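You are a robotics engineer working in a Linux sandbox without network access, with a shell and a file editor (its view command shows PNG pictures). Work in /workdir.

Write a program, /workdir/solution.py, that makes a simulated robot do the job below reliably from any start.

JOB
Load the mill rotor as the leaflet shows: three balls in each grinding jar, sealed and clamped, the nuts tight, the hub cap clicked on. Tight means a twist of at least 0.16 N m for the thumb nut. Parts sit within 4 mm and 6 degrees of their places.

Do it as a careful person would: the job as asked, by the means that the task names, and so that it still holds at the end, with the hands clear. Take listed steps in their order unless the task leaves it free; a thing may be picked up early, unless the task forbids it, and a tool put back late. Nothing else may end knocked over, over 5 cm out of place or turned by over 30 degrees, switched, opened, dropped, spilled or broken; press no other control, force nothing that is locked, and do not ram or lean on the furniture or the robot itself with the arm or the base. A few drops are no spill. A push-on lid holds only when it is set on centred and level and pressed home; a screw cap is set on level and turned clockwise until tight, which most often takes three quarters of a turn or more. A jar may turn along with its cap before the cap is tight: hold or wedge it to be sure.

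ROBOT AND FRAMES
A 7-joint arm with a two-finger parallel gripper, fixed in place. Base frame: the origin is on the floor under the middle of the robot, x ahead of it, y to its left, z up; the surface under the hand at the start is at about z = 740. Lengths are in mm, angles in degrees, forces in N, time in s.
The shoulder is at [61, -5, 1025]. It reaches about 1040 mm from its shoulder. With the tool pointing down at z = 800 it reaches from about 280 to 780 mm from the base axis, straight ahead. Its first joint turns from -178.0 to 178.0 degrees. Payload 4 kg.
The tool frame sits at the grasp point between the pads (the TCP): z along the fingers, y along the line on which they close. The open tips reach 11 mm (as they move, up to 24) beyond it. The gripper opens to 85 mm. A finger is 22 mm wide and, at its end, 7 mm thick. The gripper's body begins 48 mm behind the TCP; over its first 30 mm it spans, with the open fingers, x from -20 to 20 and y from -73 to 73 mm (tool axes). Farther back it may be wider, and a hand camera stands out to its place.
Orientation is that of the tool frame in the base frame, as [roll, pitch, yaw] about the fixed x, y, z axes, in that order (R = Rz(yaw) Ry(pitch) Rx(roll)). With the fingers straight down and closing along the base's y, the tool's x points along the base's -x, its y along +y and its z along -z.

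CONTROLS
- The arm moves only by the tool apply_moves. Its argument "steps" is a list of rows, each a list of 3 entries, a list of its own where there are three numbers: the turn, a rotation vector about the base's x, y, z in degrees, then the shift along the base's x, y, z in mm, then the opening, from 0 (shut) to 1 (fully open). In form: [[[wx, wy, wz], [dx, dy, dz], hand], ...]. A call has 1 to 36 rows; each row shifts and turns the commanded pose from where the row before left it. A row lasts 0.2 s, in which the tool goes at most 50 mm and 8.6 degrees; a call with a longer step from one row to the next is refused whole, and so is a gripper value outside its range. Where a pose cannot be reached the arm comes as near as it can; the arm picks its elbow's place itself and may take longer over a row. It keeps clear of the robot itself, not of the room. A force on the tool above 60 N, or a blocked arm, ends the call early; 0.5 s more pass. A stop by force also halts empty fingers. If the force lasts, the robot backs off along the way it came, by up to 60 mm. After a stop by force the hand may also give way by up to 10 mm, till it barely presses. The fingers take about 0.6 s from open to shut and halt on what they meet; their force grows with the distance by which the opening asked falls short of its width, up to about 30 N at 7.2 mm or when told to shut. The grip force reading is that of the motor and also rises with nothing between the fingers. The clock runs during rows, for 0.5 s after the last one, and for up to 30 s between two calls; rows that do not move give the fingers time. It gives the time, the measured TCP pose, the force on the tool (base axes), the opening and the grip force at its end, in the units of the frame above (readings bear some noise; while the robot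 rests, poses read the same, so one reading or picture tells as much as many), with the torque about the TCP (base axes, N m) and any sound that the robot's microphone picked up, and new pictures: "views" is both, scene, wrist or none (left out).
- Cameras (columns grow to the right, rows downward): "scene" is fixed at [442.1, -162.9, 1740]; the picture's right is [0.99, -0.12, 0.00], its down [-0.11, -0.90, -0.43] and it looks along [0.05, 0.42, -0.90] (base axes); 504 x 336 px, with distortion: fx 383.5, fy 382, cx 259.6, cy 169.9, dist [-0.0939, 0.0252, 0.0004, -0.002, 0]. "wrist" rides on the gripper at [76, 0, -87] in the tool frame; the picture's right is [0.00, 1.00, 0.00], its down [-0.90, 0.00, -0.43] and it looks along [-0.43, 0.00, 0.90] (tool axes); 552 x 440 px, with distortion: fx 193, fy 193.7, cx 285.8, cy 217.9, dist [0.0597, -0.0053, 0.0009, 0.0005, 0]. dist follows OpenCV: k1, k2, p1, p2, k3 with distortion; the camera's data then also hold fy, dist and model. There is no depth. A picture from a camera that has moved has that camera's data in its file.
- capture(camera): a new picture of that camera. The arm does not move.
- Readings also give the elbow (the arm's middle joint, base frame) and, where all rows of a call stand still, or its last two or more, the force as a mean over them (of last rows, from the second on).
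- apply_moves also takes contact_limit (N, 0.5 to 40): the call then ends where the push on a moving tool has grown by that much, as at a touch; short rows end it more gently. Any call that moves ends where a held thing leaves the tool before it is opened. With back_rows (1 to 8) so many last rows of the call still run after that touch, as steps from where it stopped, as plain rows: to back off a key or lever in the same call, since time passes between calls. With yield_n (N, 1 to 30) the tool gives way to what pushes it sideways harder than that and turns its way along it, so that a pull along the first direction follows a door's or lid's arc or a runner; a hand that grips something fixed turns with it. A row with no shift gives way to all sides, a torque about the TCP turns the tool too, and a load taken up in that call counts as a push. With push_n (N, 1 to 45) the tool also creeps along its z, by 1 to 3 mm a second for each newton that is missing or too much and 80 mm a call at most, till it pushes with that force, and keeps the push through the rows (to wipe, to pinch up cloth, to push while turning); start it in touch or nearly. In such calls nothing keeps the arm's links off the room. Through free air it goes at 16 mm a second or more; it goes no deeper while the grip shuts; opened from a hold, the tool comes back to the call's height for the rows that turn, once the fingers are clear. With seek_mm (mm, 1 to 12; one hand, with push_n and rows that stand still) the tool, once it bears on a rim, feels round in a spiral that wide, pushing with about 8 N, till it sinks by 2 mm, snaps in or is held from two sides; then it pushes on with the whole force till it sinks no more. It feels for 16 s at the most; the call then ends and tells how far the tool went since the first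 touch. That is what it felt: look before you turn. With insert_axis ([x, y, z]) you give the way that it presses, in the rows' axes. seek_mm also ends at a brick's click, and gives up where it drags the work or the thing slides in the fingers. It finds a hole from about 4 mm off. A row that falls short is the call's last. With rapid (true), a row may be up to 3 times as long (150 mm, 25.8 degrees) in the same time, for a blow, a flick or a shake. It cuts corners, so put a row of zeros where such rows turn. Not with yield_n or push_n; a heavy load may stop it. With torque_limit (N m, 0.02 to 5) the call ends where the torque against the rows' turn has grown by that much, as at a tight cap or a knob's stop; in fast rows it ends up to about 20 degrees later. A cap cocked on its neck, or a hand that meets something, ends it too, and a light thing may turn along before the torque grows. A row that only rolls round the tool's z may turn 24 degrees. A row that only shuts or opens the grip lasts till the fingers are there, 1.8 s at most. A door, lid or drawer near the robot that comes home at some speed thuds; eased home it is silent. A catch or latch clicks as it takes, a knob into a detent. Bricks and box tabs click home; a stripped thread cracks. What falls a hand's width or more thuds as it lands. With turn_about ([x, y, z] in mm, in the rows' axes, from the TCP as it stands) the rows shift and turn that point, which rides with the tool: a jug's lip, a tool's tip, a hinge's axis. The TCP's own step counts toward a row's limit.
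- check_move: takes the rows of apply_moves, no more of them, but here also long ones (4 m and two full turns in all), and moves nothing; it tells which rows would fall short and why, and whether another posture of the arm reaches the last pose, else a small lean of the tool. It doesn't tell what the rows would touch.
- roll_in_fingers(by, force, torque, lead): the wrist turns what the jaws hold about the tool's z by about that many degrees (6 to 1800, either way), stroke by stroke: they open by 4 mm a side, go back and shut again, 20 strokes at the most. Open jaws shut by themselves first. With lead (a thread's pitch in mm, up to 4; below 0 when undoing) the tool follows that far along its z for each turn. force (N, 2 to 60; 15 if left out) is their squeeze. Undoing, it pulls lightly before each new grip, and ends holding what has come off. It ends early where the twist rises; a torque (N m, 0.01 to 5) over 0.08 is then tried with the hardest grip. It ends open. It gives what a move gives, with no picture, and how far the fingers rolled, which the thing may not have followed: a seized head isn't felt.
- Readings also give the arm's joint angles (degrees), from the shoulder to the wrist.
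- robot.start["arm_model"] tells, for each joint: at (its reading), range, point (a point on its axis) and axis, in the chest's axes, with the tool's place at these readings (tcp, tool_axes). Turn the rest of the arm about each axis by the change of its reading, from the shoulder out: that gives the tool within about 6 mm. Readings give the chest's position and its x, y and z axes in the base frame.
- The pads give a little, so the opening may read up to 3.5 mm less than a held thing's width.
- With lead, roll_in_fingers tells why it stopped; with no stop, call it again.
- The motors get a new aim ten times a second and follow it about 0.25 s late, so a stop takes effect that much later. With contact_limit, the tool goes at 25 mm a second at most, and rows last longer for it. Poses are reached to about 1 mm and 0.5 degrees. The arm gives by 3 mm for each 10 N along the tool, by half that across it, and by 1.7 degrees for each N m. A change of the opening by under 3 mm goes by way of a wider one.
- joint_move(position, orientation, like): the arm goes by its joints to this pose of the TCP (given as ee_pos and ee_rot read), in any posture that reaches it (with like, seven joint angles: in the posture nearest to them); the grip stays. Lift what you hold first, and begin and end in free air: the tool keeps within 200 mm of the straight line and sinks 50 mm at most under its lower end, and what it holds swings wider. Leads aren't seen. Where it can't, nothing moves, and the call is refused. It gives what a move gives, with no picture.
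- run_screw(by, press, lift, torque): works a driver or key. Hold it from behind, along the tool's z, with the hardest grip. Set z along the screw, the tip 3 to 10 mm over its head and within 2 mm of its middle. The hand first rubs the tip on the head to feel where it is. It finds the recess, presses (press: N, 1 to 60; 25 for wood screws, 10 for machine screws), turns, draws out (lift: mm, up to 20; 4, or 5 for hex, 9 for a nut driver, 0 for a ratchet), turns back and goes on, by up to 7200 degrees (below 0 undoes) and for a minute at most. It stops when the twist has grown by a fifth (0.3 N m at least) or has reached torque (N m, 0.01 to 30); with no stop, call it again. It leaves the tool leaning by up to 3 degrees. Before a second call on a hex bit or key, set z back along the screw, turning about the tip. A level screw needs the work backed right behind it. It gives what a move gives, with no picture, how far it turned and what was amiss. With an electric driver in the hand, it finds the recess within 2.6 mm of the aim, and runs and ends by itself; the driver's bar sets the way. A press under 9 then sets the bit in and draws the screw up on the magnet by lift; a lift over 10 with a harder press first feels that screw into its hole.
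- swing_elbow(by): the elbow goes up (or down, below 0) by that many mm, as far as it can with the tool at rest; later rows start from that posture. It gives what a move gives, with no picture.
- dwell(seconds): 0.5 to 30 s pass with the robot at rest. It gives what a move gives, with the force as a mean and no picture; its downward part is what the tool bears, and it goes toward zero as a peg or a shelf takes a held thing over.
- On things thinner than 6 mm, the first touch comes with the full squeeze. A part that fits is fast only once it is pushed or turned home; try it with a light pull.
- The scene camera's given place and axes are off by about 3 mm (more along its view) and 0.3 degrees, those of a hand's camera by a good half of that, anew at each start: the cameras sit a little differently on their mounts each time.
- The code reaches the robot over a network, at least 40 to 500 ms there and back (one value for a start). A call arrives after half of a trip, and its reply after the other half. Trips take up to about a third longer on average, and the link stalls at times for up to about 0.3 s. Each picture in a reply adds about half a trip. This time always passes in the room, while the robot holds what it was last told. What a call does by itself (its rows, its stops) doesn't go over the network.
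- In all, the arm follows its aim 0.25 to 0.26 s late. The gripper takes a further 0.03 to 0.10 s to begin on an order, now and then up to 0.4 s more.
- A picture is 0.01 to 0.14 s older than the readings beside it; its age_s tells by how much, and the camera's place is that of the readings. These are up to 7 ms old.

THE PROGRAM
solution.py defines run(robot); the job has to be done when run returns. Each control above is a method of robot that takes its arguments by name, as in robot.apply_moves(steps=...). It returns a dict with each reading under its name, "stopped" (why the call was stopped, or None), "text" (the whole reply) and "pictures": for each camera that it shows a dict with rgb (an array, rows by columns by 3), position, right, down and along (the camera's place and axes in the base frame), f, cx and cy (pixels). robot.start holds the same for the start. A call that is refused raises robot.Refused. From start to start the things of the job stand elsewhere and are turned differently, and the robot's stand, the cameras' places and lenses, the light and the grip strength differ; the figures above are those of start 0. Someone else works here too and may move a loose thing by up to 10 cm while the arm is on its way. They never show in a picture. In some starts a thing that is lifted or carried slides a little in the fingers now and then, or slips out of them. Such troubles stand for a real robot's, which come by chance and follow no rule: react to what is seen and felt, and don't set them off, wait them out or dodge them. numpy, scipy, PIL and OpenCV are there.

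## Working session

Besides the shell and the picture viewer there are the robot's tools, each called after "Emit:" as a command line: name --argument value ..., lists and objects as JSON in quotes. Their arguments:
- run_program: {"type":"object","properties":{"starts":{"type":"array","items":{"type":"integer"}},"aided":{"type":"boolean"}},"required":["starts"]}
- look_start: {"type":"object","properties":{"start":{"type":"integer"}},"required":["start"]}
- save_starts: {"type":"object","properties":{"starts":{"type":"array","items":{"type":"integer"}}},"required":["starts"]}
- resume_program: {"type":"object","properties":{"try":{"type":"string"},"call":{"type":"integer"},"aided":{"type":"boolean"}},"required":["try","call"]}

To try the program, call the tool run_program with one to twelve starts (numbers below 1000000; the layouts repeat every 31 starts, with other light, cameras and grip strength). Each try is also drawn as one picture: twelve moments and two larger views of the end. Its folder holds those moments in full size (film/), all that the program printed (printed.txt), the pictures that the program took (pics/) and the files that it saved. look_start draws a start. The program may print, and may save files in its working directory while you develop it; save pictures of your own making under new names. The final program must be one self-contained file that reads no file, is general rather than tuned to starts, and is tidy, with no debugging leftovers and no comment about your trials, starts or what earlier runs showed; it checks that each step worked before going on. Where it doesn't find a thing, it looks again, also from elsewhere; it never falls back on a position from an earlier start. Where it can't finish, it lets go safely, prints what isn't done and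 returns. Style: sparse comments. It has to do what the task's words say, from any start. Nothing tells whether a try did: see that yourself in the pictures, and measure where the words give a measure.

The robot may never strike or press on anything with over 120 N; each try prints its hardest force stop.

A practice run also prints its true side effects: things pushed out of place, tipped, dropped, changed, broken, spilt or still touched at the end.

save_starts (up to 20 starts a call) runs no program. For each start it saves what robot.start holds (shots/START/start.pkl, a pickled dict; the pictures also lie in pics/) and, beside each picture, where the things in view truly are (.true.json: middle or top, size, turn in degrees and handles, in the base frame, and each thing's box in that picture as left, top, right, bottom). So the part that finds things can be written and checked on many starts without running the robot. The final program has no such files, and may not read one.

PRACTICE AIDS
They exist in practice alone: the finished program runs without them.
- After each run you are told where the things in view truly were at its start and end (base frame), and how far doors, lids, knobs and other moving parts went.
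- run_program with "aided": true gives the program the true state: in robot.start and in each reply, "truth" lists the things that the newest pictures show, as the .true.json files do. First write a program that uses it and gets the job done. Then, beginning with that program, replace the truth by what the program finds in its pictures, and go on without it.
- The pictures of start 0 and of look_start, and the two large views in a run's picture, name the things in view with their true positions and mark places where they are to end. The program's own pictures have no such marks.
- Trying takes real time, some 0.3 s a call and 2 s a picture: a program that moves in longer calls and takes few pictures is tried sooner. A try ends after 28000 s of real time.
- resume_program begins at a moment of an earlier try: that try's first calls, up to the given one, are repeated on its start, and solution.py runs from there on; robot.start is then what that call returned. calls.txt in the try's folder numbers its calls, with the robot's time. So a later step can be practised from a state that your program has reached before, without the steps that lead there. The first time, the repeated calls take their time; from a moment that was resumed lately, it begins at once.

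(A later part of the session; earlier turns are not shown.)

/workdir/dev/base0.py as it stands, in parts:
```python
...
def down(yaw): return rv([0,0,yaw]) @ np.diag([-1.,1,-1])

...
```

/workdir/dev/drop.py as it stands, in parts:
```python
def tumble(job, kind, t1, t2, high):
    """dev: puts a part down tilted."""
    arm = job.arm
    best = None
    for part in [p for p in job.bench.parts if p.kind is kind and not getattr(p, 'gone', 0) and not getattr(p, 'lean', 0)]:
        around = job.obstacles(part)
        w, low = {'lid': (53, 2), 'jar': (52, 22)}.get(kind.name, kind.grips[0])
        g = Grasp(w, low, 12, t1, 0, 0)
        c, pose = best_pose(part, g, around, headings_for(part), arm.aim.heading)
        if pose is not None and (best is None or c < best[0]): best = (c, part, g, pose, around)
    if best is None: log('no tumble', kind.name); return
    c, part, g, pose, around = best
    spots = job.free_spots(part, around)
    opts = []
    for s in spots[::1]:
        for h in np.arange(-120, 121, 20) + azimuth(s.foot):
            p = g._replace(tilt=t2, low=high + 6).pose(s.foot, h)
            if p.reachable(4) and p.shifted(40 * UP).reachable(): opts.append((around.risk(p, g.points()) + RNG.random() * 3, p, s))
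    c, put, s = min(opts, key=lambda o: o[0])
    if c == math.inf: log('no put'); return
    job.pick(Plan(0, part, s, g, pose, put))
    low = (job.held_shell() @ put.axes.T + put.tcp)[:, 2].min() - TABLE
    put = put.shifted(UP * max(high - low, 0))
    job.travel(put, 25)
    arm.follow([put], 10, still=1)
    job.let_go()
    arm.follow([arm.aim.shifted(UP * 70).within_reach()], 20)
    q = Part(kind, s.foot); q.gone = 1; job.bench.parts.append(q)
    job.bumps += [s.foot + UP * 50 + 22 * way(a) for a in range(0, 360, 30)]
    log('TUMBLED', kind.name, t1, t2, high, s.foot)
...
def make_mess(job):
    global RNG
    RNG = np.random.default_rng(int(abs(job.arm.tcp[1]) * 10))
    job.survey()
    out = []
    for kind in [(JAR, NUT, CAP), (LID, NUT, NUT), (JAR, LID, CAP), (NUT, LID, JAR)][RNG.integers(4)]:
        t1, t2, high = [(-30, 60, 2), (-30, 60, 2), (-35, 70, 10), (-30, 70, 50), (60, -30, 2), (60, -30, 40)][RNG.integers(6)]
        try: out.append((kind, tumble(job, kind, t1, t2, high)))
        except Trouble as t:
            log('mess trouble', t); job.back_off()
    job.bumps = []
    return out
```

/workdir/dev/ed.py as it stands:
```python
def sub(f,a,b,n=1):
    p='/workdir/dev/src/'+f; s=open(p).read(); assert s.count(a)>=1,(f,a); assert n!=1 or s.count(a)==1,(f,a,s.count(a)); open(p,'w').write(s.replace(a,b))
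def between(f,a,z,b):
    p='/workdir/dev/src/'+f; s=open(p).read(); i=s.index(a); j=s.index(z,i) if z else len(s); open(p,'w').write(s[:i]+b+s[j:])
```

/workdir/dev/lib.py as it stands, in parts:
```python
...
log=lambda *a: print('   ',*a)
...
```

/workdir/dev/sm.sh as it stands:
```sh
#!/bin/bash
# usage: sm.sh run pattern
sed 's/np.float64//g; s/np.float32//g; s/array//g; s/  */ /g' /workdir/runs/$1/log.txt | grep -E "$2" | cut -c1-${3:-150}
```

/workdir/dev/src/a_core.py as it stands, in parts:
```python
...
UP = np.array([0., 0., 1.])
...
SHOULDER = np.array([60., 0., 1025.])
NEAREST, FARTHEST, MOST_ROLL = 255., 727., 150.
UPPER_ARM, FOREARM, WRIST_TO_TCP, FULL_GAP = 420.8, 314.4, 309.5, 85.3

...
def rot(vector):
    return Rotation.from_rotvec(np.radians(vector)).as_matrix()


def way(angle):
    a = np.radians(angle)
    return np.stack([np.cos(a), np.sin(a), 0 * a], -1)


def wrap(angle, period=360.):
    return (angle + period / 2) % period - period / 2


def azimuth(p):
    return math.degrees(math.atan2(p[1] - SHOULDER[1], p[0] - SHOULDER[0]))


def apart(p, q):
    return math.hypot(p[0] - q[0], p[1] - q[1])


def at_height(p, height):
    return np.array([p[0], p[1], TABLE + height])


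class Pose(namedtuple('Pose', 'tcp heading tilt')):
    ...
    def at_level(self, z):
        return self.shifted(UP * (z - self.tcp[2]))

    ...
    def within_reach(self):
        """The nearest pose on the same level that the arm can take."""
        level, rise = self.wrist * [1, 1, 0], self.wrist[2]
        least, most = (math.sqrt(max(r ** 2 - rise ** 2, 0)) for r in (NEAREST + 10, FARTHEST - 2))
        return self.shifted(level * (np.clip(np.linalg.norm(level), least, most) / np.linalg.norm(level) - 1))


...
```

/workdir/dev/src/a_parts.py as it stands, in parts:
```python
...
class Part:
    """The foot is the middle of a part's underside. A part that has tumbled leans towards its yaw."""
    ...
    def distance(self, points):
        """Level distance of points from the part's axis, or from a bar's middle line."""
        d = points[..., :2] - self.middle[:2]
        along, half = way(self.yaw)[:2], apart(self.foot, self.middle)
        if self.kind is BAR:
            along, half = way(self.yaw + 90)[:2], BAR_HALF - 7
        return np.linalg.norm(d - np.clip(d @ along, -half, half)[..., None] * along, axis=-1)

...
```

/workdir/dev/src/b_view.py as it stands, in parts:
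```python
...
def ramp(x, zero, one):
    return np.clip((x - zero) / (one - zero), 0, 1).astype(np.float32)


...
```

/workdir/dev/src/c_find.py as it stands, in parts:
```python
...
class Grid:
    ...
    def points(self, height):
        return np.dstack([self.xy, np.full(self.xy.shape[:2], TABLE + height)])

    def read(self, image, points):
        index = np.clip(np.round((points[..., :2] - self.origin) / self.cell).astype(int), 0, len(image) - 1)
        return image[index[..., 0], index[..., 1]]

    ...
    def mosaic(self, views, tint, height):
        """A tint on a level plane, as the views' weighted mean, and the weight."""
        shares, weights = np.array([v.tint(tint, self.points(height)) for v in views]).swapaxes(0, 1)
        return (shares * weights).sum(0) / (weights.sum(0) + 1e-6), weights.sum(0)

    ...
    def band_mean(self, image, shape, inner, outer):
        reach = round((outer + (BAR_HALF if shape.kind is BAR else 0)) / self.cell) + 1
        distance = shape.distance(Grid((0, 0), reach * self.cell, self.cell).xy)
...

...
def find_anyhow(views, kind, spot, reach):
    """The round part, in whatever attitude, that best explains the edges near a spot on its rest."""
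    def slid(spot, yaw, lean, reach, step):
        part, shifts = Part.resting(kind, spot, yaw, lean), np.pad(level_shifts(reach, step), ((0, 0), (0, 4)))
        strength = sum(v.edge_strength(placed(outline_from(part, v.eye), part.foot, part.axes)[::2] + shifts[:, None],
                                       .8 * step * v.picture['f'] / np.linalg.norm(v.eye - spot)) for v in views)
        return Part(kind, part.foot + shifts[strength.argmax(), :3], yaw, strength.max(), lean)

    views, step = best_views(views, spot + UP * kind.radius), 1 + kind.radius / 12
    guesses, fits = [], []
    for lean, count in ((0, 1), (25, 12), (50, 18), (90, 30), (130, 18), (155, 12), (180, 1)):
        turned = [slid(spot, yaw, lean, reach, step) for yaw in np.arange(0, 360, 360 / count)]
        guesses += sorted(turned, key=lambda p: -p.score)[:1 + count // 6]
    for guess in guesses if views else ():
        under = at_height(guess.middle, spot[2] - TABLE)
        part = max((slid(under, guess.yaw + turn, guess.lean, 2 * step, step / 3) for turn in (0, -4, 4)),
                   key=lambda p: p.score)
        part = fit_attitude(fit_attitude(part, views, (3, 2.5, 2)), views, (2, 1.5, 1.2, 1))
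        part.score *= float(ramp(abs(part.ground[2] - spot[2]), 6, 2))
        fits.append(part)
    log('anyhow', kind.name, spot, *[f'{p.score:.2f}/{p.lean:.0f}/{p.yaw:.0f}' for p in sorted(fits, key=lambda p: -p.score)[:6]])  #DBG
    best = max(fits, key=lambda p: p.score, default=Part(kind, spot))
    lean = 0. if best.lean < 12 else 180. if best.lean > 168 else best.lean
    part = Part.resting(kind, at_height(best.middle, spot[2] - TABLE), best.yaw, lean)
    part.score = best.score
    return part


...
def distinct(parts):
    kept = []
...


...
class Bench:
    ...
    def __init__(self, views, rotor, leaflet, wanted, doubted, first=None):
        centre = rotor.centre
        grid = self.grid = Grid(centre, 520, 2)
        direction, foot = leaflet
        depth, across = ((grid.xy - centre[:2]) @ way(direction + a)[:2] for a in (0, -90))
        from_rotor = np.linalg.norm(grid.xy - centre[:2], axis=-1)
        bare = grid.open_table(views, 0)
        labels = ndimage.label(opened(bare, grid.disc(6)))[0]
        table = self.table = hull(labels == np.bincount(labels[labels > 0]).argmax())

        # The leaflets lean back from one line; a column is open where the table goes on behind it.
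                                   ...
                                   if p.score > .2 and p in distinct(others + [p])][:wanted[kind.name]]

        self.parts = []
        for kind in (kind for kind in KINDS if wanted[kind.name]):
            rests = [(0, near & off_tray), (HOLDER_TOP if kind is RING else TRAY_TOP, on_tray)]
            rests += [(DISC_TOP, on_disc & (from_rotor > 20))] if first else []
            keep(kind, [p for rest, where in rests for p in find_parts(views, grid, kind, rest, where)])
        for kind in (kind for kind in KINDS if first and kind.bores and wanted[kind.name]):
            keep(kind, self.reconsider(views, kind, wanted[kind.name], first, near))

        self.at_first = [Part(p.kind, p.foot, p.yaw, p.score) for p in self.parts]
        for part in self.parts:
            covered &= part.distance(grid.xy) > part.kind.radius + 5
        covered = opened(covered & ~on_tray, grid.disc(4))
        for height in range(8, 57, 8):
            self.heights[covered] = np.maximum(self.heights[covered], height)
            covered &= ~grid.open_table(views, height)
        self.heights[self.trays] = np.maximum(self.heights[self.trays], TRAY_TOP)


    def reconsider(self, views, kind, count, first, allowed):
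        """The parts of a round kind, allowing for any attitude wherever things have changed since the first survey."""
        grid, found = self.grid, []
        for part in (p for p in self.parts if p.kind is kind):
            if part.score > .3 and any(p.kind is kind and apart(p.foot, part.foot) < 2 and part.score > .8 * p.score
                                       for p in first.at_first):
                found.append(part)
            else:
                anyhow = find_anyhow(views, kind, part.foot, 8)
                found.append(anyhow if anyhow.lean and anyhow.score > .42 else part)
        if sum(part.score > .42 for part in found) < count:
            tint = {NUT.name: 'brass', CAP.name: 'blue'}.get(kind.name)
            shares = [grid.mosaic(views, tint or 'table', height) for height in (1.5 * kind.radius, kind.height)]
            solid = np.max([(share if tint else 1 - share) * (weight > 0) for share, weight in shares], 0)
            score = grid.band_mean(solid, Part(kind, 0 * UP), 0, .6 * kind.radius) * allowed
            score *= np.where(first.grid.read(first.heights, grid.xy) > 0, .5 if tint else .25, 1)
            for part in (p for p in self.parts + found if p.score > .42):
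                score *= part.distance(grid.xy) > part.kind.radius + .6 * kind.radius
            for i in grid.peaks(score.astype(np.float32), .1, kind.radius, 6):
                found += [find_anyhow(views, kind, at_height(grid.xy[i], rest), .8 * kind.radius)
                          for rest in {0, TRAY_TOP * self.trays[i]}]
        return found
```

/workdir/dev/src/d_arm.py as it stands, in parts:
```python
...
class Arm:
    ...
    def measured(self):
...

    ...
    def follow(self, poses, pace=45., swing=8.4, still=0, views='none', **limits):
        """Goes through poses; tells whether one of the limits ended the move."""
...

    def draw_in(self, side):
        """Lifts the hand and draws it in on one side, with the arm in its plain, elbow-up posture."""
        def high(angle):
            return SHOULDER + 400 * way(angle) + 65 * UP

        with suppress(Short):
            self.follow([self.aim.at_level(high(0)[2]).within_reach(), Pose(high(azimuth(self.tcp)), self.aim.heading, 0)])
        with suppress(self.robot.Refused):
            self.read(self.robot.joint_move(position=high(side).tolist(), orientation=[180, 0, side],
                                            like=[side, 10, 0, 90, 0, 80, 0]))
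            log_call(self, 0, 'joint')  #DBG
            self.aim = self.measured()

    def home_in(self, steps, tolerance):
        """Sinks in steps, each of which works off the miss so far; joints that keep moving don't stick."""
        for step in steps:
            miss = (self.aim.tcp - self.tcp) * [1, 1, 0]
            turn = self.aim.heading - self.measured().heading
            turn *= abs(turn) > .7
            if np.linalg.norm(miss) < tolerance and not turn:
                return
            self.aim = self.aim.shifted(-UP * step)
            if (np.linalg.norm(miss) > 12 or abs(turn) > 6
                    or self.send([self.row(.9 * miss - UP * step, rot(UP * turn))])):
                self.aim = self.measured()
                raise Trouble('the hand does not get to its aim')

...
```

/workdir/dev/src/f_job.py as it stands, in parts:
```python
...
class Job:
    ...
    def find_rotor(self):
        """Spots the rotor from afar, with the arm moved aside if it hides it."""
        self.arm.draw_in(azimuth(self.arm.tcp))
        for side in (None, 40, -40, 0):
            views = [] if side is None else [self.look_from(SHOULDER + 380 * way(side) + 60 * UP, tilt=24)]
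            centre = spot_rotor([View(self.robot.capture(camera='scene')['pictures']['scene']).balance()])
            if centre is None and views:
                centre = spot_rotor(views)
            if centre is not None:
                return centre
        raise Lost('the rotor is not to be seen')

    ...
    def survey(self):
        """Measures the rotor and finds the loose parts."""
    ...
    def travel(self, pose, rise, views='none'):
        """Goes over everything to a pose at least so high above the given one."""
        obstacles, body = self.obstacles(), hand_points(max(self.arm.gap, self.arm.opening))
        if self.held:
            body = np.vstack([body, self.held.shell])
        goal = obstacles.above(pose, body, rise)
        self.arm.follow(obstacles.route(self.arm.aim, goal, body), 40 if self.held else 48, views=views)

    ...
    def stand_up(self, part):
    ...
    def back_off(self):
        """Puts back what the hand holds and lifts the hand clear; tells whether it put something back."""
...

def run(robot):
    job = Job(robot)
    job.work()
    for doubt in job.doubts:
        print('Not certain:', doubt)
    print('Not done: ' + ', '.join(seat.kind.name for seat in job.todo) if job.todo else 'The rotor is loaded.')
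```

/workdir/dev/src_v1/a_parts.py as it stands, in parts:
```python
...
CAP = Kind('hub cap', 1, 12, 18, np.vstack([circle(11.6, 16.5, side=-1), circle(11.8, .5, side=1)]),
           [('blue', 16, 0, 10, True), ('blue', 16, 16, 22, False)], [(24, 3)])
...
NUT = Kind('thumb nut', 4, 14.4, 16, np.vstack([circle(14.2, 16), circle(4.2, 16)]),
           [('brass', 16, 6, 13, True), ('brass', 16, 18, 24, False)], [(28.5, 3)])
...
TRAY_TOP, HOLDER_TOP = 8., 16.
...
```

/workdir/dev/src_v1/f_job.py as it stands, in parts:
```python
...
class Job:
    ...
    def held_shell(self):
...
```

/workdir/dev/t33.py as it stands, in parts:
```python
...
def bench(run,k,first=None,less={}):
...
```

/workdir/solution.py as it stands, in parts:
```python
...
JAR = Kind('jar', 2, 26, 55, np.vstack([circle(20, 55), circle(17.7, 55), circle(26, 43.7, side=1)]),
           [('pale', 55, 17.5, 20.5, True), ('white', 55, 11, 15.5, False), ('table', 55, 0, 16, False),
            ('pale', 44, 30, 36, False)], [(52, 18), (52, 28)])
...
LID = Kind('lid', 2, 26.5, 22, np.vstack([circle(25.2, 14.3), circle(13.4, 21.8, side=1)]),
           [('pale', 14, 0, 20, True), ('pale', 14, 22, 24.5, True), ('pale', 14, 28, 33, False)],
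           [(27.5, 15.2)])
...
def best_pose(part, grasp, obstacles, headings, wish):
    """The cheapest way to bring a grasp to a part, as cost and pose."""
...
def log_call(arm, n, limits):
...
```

```bash
cd /workdir/dev; python3 - <<'E'
from ed import *
between('c_find.py','    def reconsider(',None,'''    def reconsider(self, kind, count, first, allowed):
        """The parts of a round kind, allowing for any attitude wherever things have changed since the first survey."""
        def filled(views):
            tint = {NUT.name: 'brass', CAP.name: 'blue'}.get(kind.name)
            shares = [grid.mosaic(views, tint or 'table', height) for height in (1.5 * kind.radius, kind.height)]
            return np.array([(share if tint else 1 - share) * (weight > 0) for share, weight in shares])

        def fallen(spot, reach):
            part = find_anyhow(self.views, kind, spot, reach)
            part.score *= float(ramp(grid.read(fresh, part.middle), .05, .2))
            return part

        grid, found = self.grid, []
        fixed = np.all([part.distance(grid.xy) > part.kind.radius + 8 for part in first.as_found], 0)
        fresh = np.max([grid.band_mean(gain, Part(kind, 0 * UP), 0, .7 * kind.radius)
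                        for gain in filled(self.views) - fixed * filled(first.views)], 0) * allowed
        for part in (p for p in self.parts if p.kind is kind):
            if not any(apart(p.foot, part.foot) < 2 and part.score > max(.8 * p.score, .3) for p in first.as_found):
                other = fallen(part.foot, 8)
                part = other if other.lean and other.score > .42 else part
            found.append(part)
        for _ in range(5):
            if sum(part.score > .4 for part in distinct(found)) >= count:
                break
            untried = np.all([p.distance(grid.xy) > p.kind.radius + .6 * kind.radius
                              for p in self.parts + found if p.score > .4 or p not in self.parts], 0)
            spot = grid.xy[np.unravel_index((fresh * untried).argmax(), fresh.shape)]
            log('fresh', kind.name, spot, (fresh * untried).max())  #DBG
            found += [fallen(at_height(spot, rest), .8 * kind.radius) for rest in {0, TRAY_TOP * grid.read(self.trays, spot)}]
        return found
''')
sub('c_find.py','self.reconsider(views, kind, wanted[kind.name], first, near)','self.reconsider(kind, wanted[kind.name], first, near)')
sub('c_find.py','self.at_first =','self.as_found =')
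sub('c_find.py','''        centre = rotor.centre
''','''        self.views, centre = views, rotor.centre
''')
E
python3 t33.py | cut -c1-130; ./sm.sh 022_start13 "^ jar" 200
```

```text
== 020_start10
    anyhow jar [ 754.72 -125.41  740.  ] 0.44/159/-59 0.34/156/-27 0.33/177/-71 0.29/42/-170 0.28/43/-173 0.27/32/99
    fresh jar [453.   495.69] 0.8787591
    anyhow jar [453.   495.69 740.  ] 0.66/89/-159 0.65/89/-159 0.42/92/21 0.37/131/137 0.34/94/-157 0.32/158/157
21
  jar 0.66[441. 498. 767.]89
  lid 0.76[489. 354. 751.] 0.74[393. 409. 751.]
  thumb nut 0.93[669.  71. 748.] 0.91[739.  41. 748.] 0.84[744. 112. 748.] 0.82[431. 237. 748.]
  hub cap
== 020_start25
    anyhow thumb nut [736.94  50.81 740.  ] 0.65/90/61 0.64/90/61 0.61/91/60 0.47/89/-120 0.47/89/-120 0.45/89/-120
7
  jar
  lid
  thumb nut 0.65[736.  48. 754.]90
  hub cap
== 022_start13
    fresh jar [407.07 517.94] 1.0
    anyhow jar [407.07 517.94 740.  ] 0.42/1/-101 0.33/155/91 0.29/128/134 0.28/61/-98 0.28/128/106 0.28/89/117
    fresh lid [665.07  63.94] 0.75003004
    anyhow lid [665.07  63.94 740.  ] 0.18/83/137 0.18/85/-68 0.18/85/-68 0.17/52/172 0.17/33/125 0.17/30/155
    fresh lid [311.07 391.94] 0.6949601
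    anyhow lid [311.07 391.94 740.  ] 0.60/92/138 0.60/91/138 0.59/92/138 0.59/92/138 0.41/131/147 0.39/133/138
    anyhow thumb nut [664.39  63.62 740.  ] 0.67/178/-37 0.55/34/131 0.52/34/131 0.50/33/128 0.46/35/127 0.44/36/127
    fresh thumb nut [583.07 -44.06] 0.77053
    anyhow thumb nut [583.07 -44.06 740.  ] 0.71/92/155 0.70/91/155 0.69/92/155 0.45/88/-25 0.45/88/-25 0.42/84/-25
31
  jar 0.48[438. 388. 767.] 0.42[412. 521. 768.]
  lid 0.82[364. 322. 751.] 0.60[310. 392. 766.]92
  thumb nut 0.91[833.  64. 748.] 0.90[512. -38. 748.] 0.71[582. -48. 754.]92 0.67[664.  63. 748.]180
  hub cap 0.81[537.  40. 749.]
== 022_start28
    anyhow jar [439.81 480.66 740.  ] 0.57/2/-64 0.36/25/-61 0.36/153/119 0.30/29/-83 0.30/54/-90 0.29/89/117
    anyhow jar [757.64  22.22 740.  ] 0.47/151/-50 0.39/150/-88 0.36/177/29 0.31/41/159 0.30/48/162 0.30/33/110
    fresh jar [440.7  544.14] 0.99895275
    anyhow jar [440.7  544.14 740.  ] 0.47/179/123 0.40/134/111 0.31/133/103 0.31/20/-70 0.29/20/-72 0.29/137/127
    anyhow lid [278.5  482.73 740.  ] 0.69/178/-121 0.68/178/-117 0.66/178/-116 0.54/174/-65 0.38/84/142 0.38/84/142
    anyhow thumb nut [818.59 233.8  740.  ] 0.89/1/-61 0.88/1/-71 0.88/1/-64 0.88/1/-65 0.44/51/-148 0.44/51/-155
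25
  jar 0.60[440. 481. 768.] 0.47[444. 542. 767.]180
  lid 0.80[348. 387. 751.] 0.69[276. 484. 751.]180
  thumb nut 0.97[819. 234. 748.] 0.97[541.  89. 748.] 0.95[581.  46. 748.] 0.74[537. -34. 748.]
  hub cap 0.58[330. 283. 749.]
== 022_start29
    fresh jar [420.57 216.02] 0.62918013
    anyhow jar [420.57 216.02 740.  ] 0.30/93/-52 0.29/151/-169 0.27/26/5 0.27/91/-138 0.25/92/-49 0.25/156/-130
    fresh jar [422.57 156.02] 0.414712
    anyhow jar [422.57 156.02 740.  ] 0.28/135/104 0.27/130/162 0.26/157/-168 0.25/93/-144 0.25/135/118 0.25/93/-144
    anyhow jar [422.57 156.02 748.  ] 0.29/154/143 0.25/93/-144 0.25/128/170 0.24/5/-87 0.24/136/135 0.23/91/-144
    fresh jar [684.57 482.02] 0.3220688
    anyhow jar [684.57 482.02 740.  ] 0.63/130/92 0.52/50/45 0.50/152/109 0.46/23/33 0.45/47/54 0.45/155/107
    fresh lid [420.57 218.02] 0.70465225
    anyhow lid [420.57 218.02 740.  ] 0.62/92/128 0.62/92/128 0.62/92/128 0.61/91/128 0.45/88/-51 0.45/88/-51
    anyhow thumb nut [784.74 -36.14 740.  ] 0.86/1/33 0.85/1/38 0.85/1/49 0.84/1/45 0.43/35/118 0.41/39/123
32
  jar 0.63[681. 464. 773.]130 0.57[571. 258. 767.]
  lid 0.90[516. 189. 751.] 0.62[422. 220. 766.]92
  thumb nut 0.97[785. -36. 748.] 0.94[ 724. -177.  748.] 0.89[960.  -3. 748.] 0.78[ 686. -221.  748.]
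  hub cap 0.72[ 663. -151.  749.]
== 022_start5
    anyhow lid [839.42 -47.72 740.  ] 0.81/179/139 0.77/179/27 0.46/168/-8 0.31/134/-7 0.28/46/160 0.28/94/36
    anyhow thumb nut [687.47 -38.98 740.  ] 0.64/90/157 0.64/90/157 0.63/90/157 0.47/83/-26 0.46/83/-26 0.46/83/-26
22
  jar 0.63[728.  39. 767.] 0.46[559. 124. 768.]
  lid 0.81[835. -48. 751.]180 0.75[776. -63. 751.]
  thumb nut 0.95[ 313. -223.  748.] 0.94[ 353. -265.  748.] 0.93[ 464. -456.  748.] 0.64[691. -41. 754.]90
  hub cap 0.73[ 357. -175.  749.]
 jar 0.53[438. 388. 740.] 0.41[413. 520. 740.] 0.29[756. -50. 740.] 
 jar 0.48[438. 388. 740.] 0.35[412. 521. 740.] 0.26[758. 50. 740.] 
```

```bash
cd /workdir/dev; python3 - <<'E'
from ed import *
between('d_arm.py','    def draw_in(self','    def home_in(','''    def set_joints(self, joints):
        """Goes to a posture by the joints; tells whether it could."""
        place, axes = SHOULDER, np.eye(3)
        for spin, bend, length in zip(np.multiply(joints[:6:2], [1, -1, -1]), joints[1::2], LINKS):
            axes = axes @ rot(UP * spin) @ rot([0, bend, 0])
            place = place + length * axes[:, 2]
        angles = Rotation.from_matrix(axes @ rot(UP * (180 - joints[6]))).as_euler('xyz', degrees=True)
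        try:
            self.read(self.robot.joint_move(position=place.tolist(), orientation=angles.tolist(), like=joints))
        except self.robot.Refused as refusal:  #DBG
            log('REFUSED', refusal)  #DBG
            return False  #DBG
        except self.robot.Refused:
            return False
        log_call(self, 0, 'joint')  #DBG
        self.aim = self.measured()
        return True

    def twisted(self):
        _, _, upper_arm, _, forearm, wrist, _ = self.reply['joint angles']
        return abs(upper_arm) > 55 or abs(forearm) > 80 or wrist < 0

    def draw_in(self):
        """Lifts the hand and draws it in, with the arm in its plain posture: elbow up, wrist bent down."""
        side = azimuth(self.tcp)
        high = Pose(SHOULDER + 400 * way(side) + 65 * UP, self.aim.heading, 0)
        with suppress(Short):
            self.follow([self.aim.at_level(high.tcp[2]).within_reach(), high])
        if not self.set_joints([side, 12, 0, 85, 0, 83, 0]):
            self.set_joints([*self.reply['joint angles'][:5], 10, 0])
            for wrist in (10, 83):
                self.set_joints([side, 12, 0, 85, 0, wrist, 0])

''')
sub('a_core.py','UPPER_ARM, FOREARM, WRIST_TO_TCP, FULL_GAP = 420.8, 314.4, 309.5, 85.3','LINKS = UPPER_ARM, FOREARM, WRIST_TO_TCP = 420.8, 314.4, 309.5\nFULL_GAP = 85.3')
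sub('f_job.py','self.arm.draw_in(azimuth(self.arm.tcp))','self.arm.draw_in()')
sub('f_job.py','''        obstacles, body = self.obstacles(), hand''','''        if self.held is None and self.arm.twisted():
            self.arm.draw_in()
        obstacles, body = self.obstacles(), hand''')
sub('c_find.py','''        fits.append(part)
''','''        part.score *= 1 if abs(wrap(part.lean, 90)) < 12 else .85
        fits.append(part)
''')
s=open('drop.py').read().replace('job.held_shell()','job.held.shell').replace("best_pose(part, g, around,","best_pose(partial(g.pose, part.foot), g.points(), around,")
s=s.replace("    c, put, s = min(opts, key=lambda o: o[0])","    c, put, s = min(opts, key=lambda o: o[0], default=(math.inf, 0, 0))").replace("RNG.random() * 3","RNG.random() * 3 + 3 * p.strain")
s=s.replace("[(JAR, NUT, CAP), (LID, NUT, NUT), (JAR, LID, CAP), (NUT, LID, JAR)]","[(JAR, NUT, CAP), (LID, NUT, CAP), (JAR, LID, CAP), (NUT, LID, JAR)]")
s=s.replace("[(-30, 60, 2), (-30, 60, 2), (-35, 70, 10), (-30, 70, 50), (60, -30, 2), (60, -30, 40)]","[(-30, 60, 2), (-30, 60, 2), (-35, 70, 6), (-30, 60, 2), (60, -30, 2), (-35, 70, 15)]")
s=s.replace("    job.survey()\n    out","    job.survey()\n    job.first_bench.as_found = [Part(p.kind, p.foot, p.yaw, p.score) for p in job.bench.parts]\n    out")
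s+='''
def run(robot):
    job = Job(robot)
    make_mess(job)
    for _ in range(2):
        job.survey()
        for part in [p for p in job.bench.parts if p.lean]:
            try: job.stand_up(part); log('STOOD', part.kind.name)
            except Trouble as t:
                log('TROUBLE', t); job.back_off(); break
        else: break
    job.arm.draw_in()
'''
open('drop.py','w').write(s)
E
python3 build.py; cat >> ../solution.py <<'E'
def run(robot):
    job = Job(robot)
    job.arm.draw_in()
    print(job.arm.reply['joint angles'], job.arm.tcp)
E
```

```text
1639 lines
```

Emit:
resume_program --try "022_start1" --call 45

```text
start 1: the program crashed; ended at 132 s after 0 calls; force stops 0; side effects: none; picture: runs/023_start1/film.png
truly, at the start (base frame, mm): mill rotor middle [695.0, 294.0, 798.0], turned -43.0 degrees; grinding jar middle [583.0, 480.0, 767.0], turned -45.0 degrees; grinding ball middle [574.0, 105.0, 748.0], turned 163.0 degrees; grinding ball middle [395.0, 251.0, 748.0], turned 132.0 degrees; grinding ball middle [344.0, 292.0, 748.0], turned -14.0 degrees; seal ring middle [377.0, 368.0, 758.0], turned 41.0 degrees; grinding jar lid middle [541.0, 407.0, 751.0], turned 34.0 degrees; clamp bar middle [840.0, 235.0, 746.0], turned -44.0 degrees; grinding jar middle [553.0, 564.0, 767.0], turned 141.0 degrees; grinding ball middle [559.0, 339.0, 748.0], turned -52.0 degrees; grinding ball middle [458.0, 239.0, 748.0], turned -116.0 degrees; grinding ball middle [630.0, 136.0, 748.0], turned 92.0 degrees; seal ring middle [431.0, 306.0, 758.0], turned 41.0 degrees; grinding jar lid middle [445.0, 441.0, 751.0], turned 54.0 degrees; clamp bar middle [879.0, 191.0, 746.0], turned -28.0 degrees; hub cap middle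 [788.0, 84.0, 749.0], turned -106.0 degrees
truly, at the end (base frame, mm): mill rotor middle [695.0, 294.0, 798.0], turned -43.0 degrees; grinding jar middle [697.0, 453.0, 767.0], turned 38.0 degrees; grinding ball middle [574.0, 105.0, 748.0], turned 163.0 degrees; grinding ball middle [344.0, 292.0, 748.0], turned -14.0 degrees; grinding jar lid middle [541.0, 407.0, 751.0], turned 34.0 degrees; clamp bar middle [840.0, 235.0, 746.0], turned -44.0 degrees; grinding jar middle [553.0, 564.0, 767.0], turned 141.0 degrees; grinding jar lid middle [445.0, 441.0, 751.0], turned 54.0 degrees; clamp bar middle [879.0, 191.0, 746.0], turned -28.0 degrees; hub cap middle [789.0, 83.0, 749.0], turned -106.0 degrees; thumb nut middle [768.0, 152.0, 748.0], turned -18.0 degrees; thumb nut middle [735.0, 109.0, 748.0], turned 108.0 degrees; thumb nut middle [688.0, -15.0, 748.0], turned 56.0 degrees; thumb nut middle [671.0, 76.0, 748.0], turned 132.0 degrees; large crucible lid middle [848.0, 66.0, 750.0], turned 45.0 degrees; large crucible middle [795.0, 13.0, 760.0], turned 45.0 degrees
Traceback (most recent call last):
  File "solution.py", line 1641, in run
    job = Job(robot)
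  File "solution.py", line 1100, in __init__
    self.robot, self.arm = robot, Arm(robot)
                                  ~~~^^^^^^^
  File "solution.py", line 774, in __init__
    picture = robot.start['pictures']['wrist']
              ~~~~~~~~~~~~~~~~~~~~~~~^^^^^^^^^
KeyError: 'wrist'
```

```bash
cd /workdir/dev; ls; wc -l src/*; cat build.py; cat drop.py; tail -30 ../solution.py
```

```text
M.pkl
balls.pkl
base0.py
build.py
drop.py
ed.py
lib.py
show.py
sm.sh
src
src_v1
st.py
t1.py
t10.py
t11.py
t12.py
t13.py
t14.py
t15.py
t16.py
t17.py
t18.py
t19.py
t2.py
t20.py
t21.py
t22.py
t23.py
t24.py
t25.py
t26.py
t3.py
t30.py
t31.py
t32.py
t33.py
t4.py
t5.py
t6.py
t7.py
t8.py
t9.py
truth.py
vis0.py
  128 src/a_core.py
  117 src/a_parts.py
  144 src/b_view.py
  362 src/c_find.py
  141 src/d_arm.py
  190 src/e_plan.py
  529 src/f_job.py
   28 src/z_debug.py
 1639 total
import glob,sys
final='final' in sys.argv
out=''
for f in sorted(glob.glob('/workdir/dev/src/*.py')):
    if final and f.endswith('z_debug.py'): continue
    out+=''.join(l for l in open(f) if not(final and '#DBG' in l))
compile(out,'solution.py','exec')
open('/workdir/solution.py','w').write(out); print(len(out.splitlines()),'lines')

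def tumble(job, kind, t1, t2, high):
    """dev: puts a part down tilted."""
    arm = job.arm
    best = None
    for part in [p for p in job.bench.parts if p.kind is kind and not getattr(p, 'gone', 0) and not getattr(p, 'lean', 0)]:
        around = job.obstacles(part)
        w, low = {'lid': (53, 2), 'jar': (52, 22)}.get(kind.name, kind.grips[0])
        g = Grasp(w, low, 12, t1, 0, 0)
        c, pose = best_pose(partial(g.pose, part.foot), g.points(), around, headings_for(part), arm.aim.heading)
        if pose is not None and (best is None or c < best[0]): best = (c, part, g, pose, around)
    if best is None: log('no tumble', kind.name); return
    c, part, g, pose, around = best
    spots = job.free_spots(part, around)
    opts = []
    for s in spots[::1]:
        for h in np.arange(-120, 121, 20) + azimuth(s.foot):
            p = g._replace(tilt=t2, low=high + 6).pose(s.foot, h)
            if p.reachable(4) and p.shifted(40 * UP).reachable(): opts.append((around.risk(p, g.points()) + RNG.random() * 3 + 3 * p.strain, p, s))
    c, put, s = min(opts, key=lambda o: o[0], default=(math.inf, 0, 0))
    if c == math.inf: log('no put'); return
    job.pick(Plan(0, part, s, g, pose, put))
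    low = (job.held.shell @ put.axes.T + put.tcp)[:, 2].min() - TABLE
    put = put.shifted(UP * max(high - low, 0))
    job.travel(put, 25)
    arm.follow([put], 10, still=1)
    job.let_go()
    arm.follow([arm.aim.shifted(UP * 70).within_reach()], 20)
    q = Part(kind, s.foot); q.gone = 1; job.bench.parts.append(q)
    job.bumps += [s.foot + UP * 50 + 22 * way(a) for a in range(0, 360, 30)]
    log('TUMBLED', kind.name, t1, t2, high, s.foot)
    return s.foot

def make_mess(job):
    global RNG
    RNG = np.random.default_rng(int(abs(job.arm.tcp[1]) * 10))
    job.survey()
    job.first_bench.as_found = [Part(p.kind, p.foot, p.yaw, p.score) for p in job.bench.parts]
    out = []
    for kind in [(JAR, NUT, CAP), (LID, NUT, CAP), (JAR, LID, CAP), (NUT, LID, JAR)][RNG.integers(4)]:
        t1, t2, high = [(-30, 60, 2), (-30, 60, 2), (-35, 70, 6), (-30, 60, 2), (60, -30, 2), (-35, 70, 15)][RNG.integers(6)]
        try: out.append((kind, tumble(job, kind, t1, t2, high)))
        except Trouble as t:
            log('mess trouble', t); job.back_off()
    job.bumps = []
    return out

def run(robot):
    job = Job(robot)
    make_mess(job)
    for _ in range(2):
        job.survey()
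        for part in [p for p in job.bench.parts if p.lean]:
            try: job.stand_up(part); log('STOOD', part.kind.name)
            except Trouble as t:
                log('TROUBLE', t); job.back_off(); break
        else: break
    job.arm.draw_in()
import pickle, json, time
np.set_printoptions(precision=2, suppress=True, linewidth=200)
_N = [0, 0]
def log(*a):
    with open('log.txt', 'a') as f: print(*a, file=f)
def log_call(arm, n, limits):
    _N[1] += 1; r = arm.reply
    with open('calls.log', 'a') as f:
        print(_N[1], r['time_s'], n, limits or '', arm.tcp, r['ee_rot'], 'F', r['ft_force'], r['ft_torque'], 'g', r['finger_gap'], r['gripper_force'], 'j', [round(a) for a in r['joint angles']], r.get('heard', ''), (r['stopped'] or '')[:90], file=f)
    if any(w in r['text'] for w in ('short','reach')): log('  TEXT', _N[1], [l for l in r['text'].splitlines() if 'short' in l or 'reach' in l])
    if r.get('heard'): log('  heard', r['heard'], 'call', _N[1], r['time_s'])
def dump(job, tag, view, **kw):
    _N[0] += 1
    d = {k: (dict(kind=v.kind.name, foot=v.foot, yaw=v.yaw) if isinstance(v, Part) else (v.kind.name, v.spot, v.height)) for k, v in kw.items()}
    a = job.arm
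    if view: d.update(pic=view.picture, p=view.tcp, R=view.tool, gap=a.gap, truth=a.reply.get('truth'))
    else: d.update(heights=job.bench.heights.astype(np.float16), table=job.bench.table, parts=[(p.kind.name, p.foot, p.yaw, p.score) for p in job.bench.parts])
    d.update(mount=a.mount, tablelog=a.table, rotor=job.rotor and tuple(job.rotor), held=job.held and (job.held.offset, job.held.tilt), grasp=job.plan and tuple(job.plan.grasp), t=a.reply['time_s'], call=_N[1])
    pickle.dump(d, open(f'{_N[0]:03d}_{tag}.pkl', 'wb'))
    if tag != 'survey': log(f'[{_N[0]} {tag} t={a.reply["time_s"]:.0f} call {_N[1]}]')
_NAMES = {'jar': 'grinding jar', 'lid': 'grinding jar lid', 'ball': 'grinding ball'}
def truth_in_hand(job, kind):
    a = job.arm; T = [t for t in a.reply.get('truth') or [] if t['name'] == _NAMES.get(kind.name, kind.name)]
    if not T: return ''
    t = min(T, key=lambda t: apart(t['centre'], a.tcp))
    return 'TRUE', t['centre'] - (a.tcp + a.axes @ (job.held[0] + upright_in_hand(job.held.tilt) @ UP * kind.height / 2)), t['foot_top_z']
def run(robot):
    job = Job(robot)
    job.arm.draw_in()
    print(job.arm.reply['joint angles'], job.arm.tcp)
```

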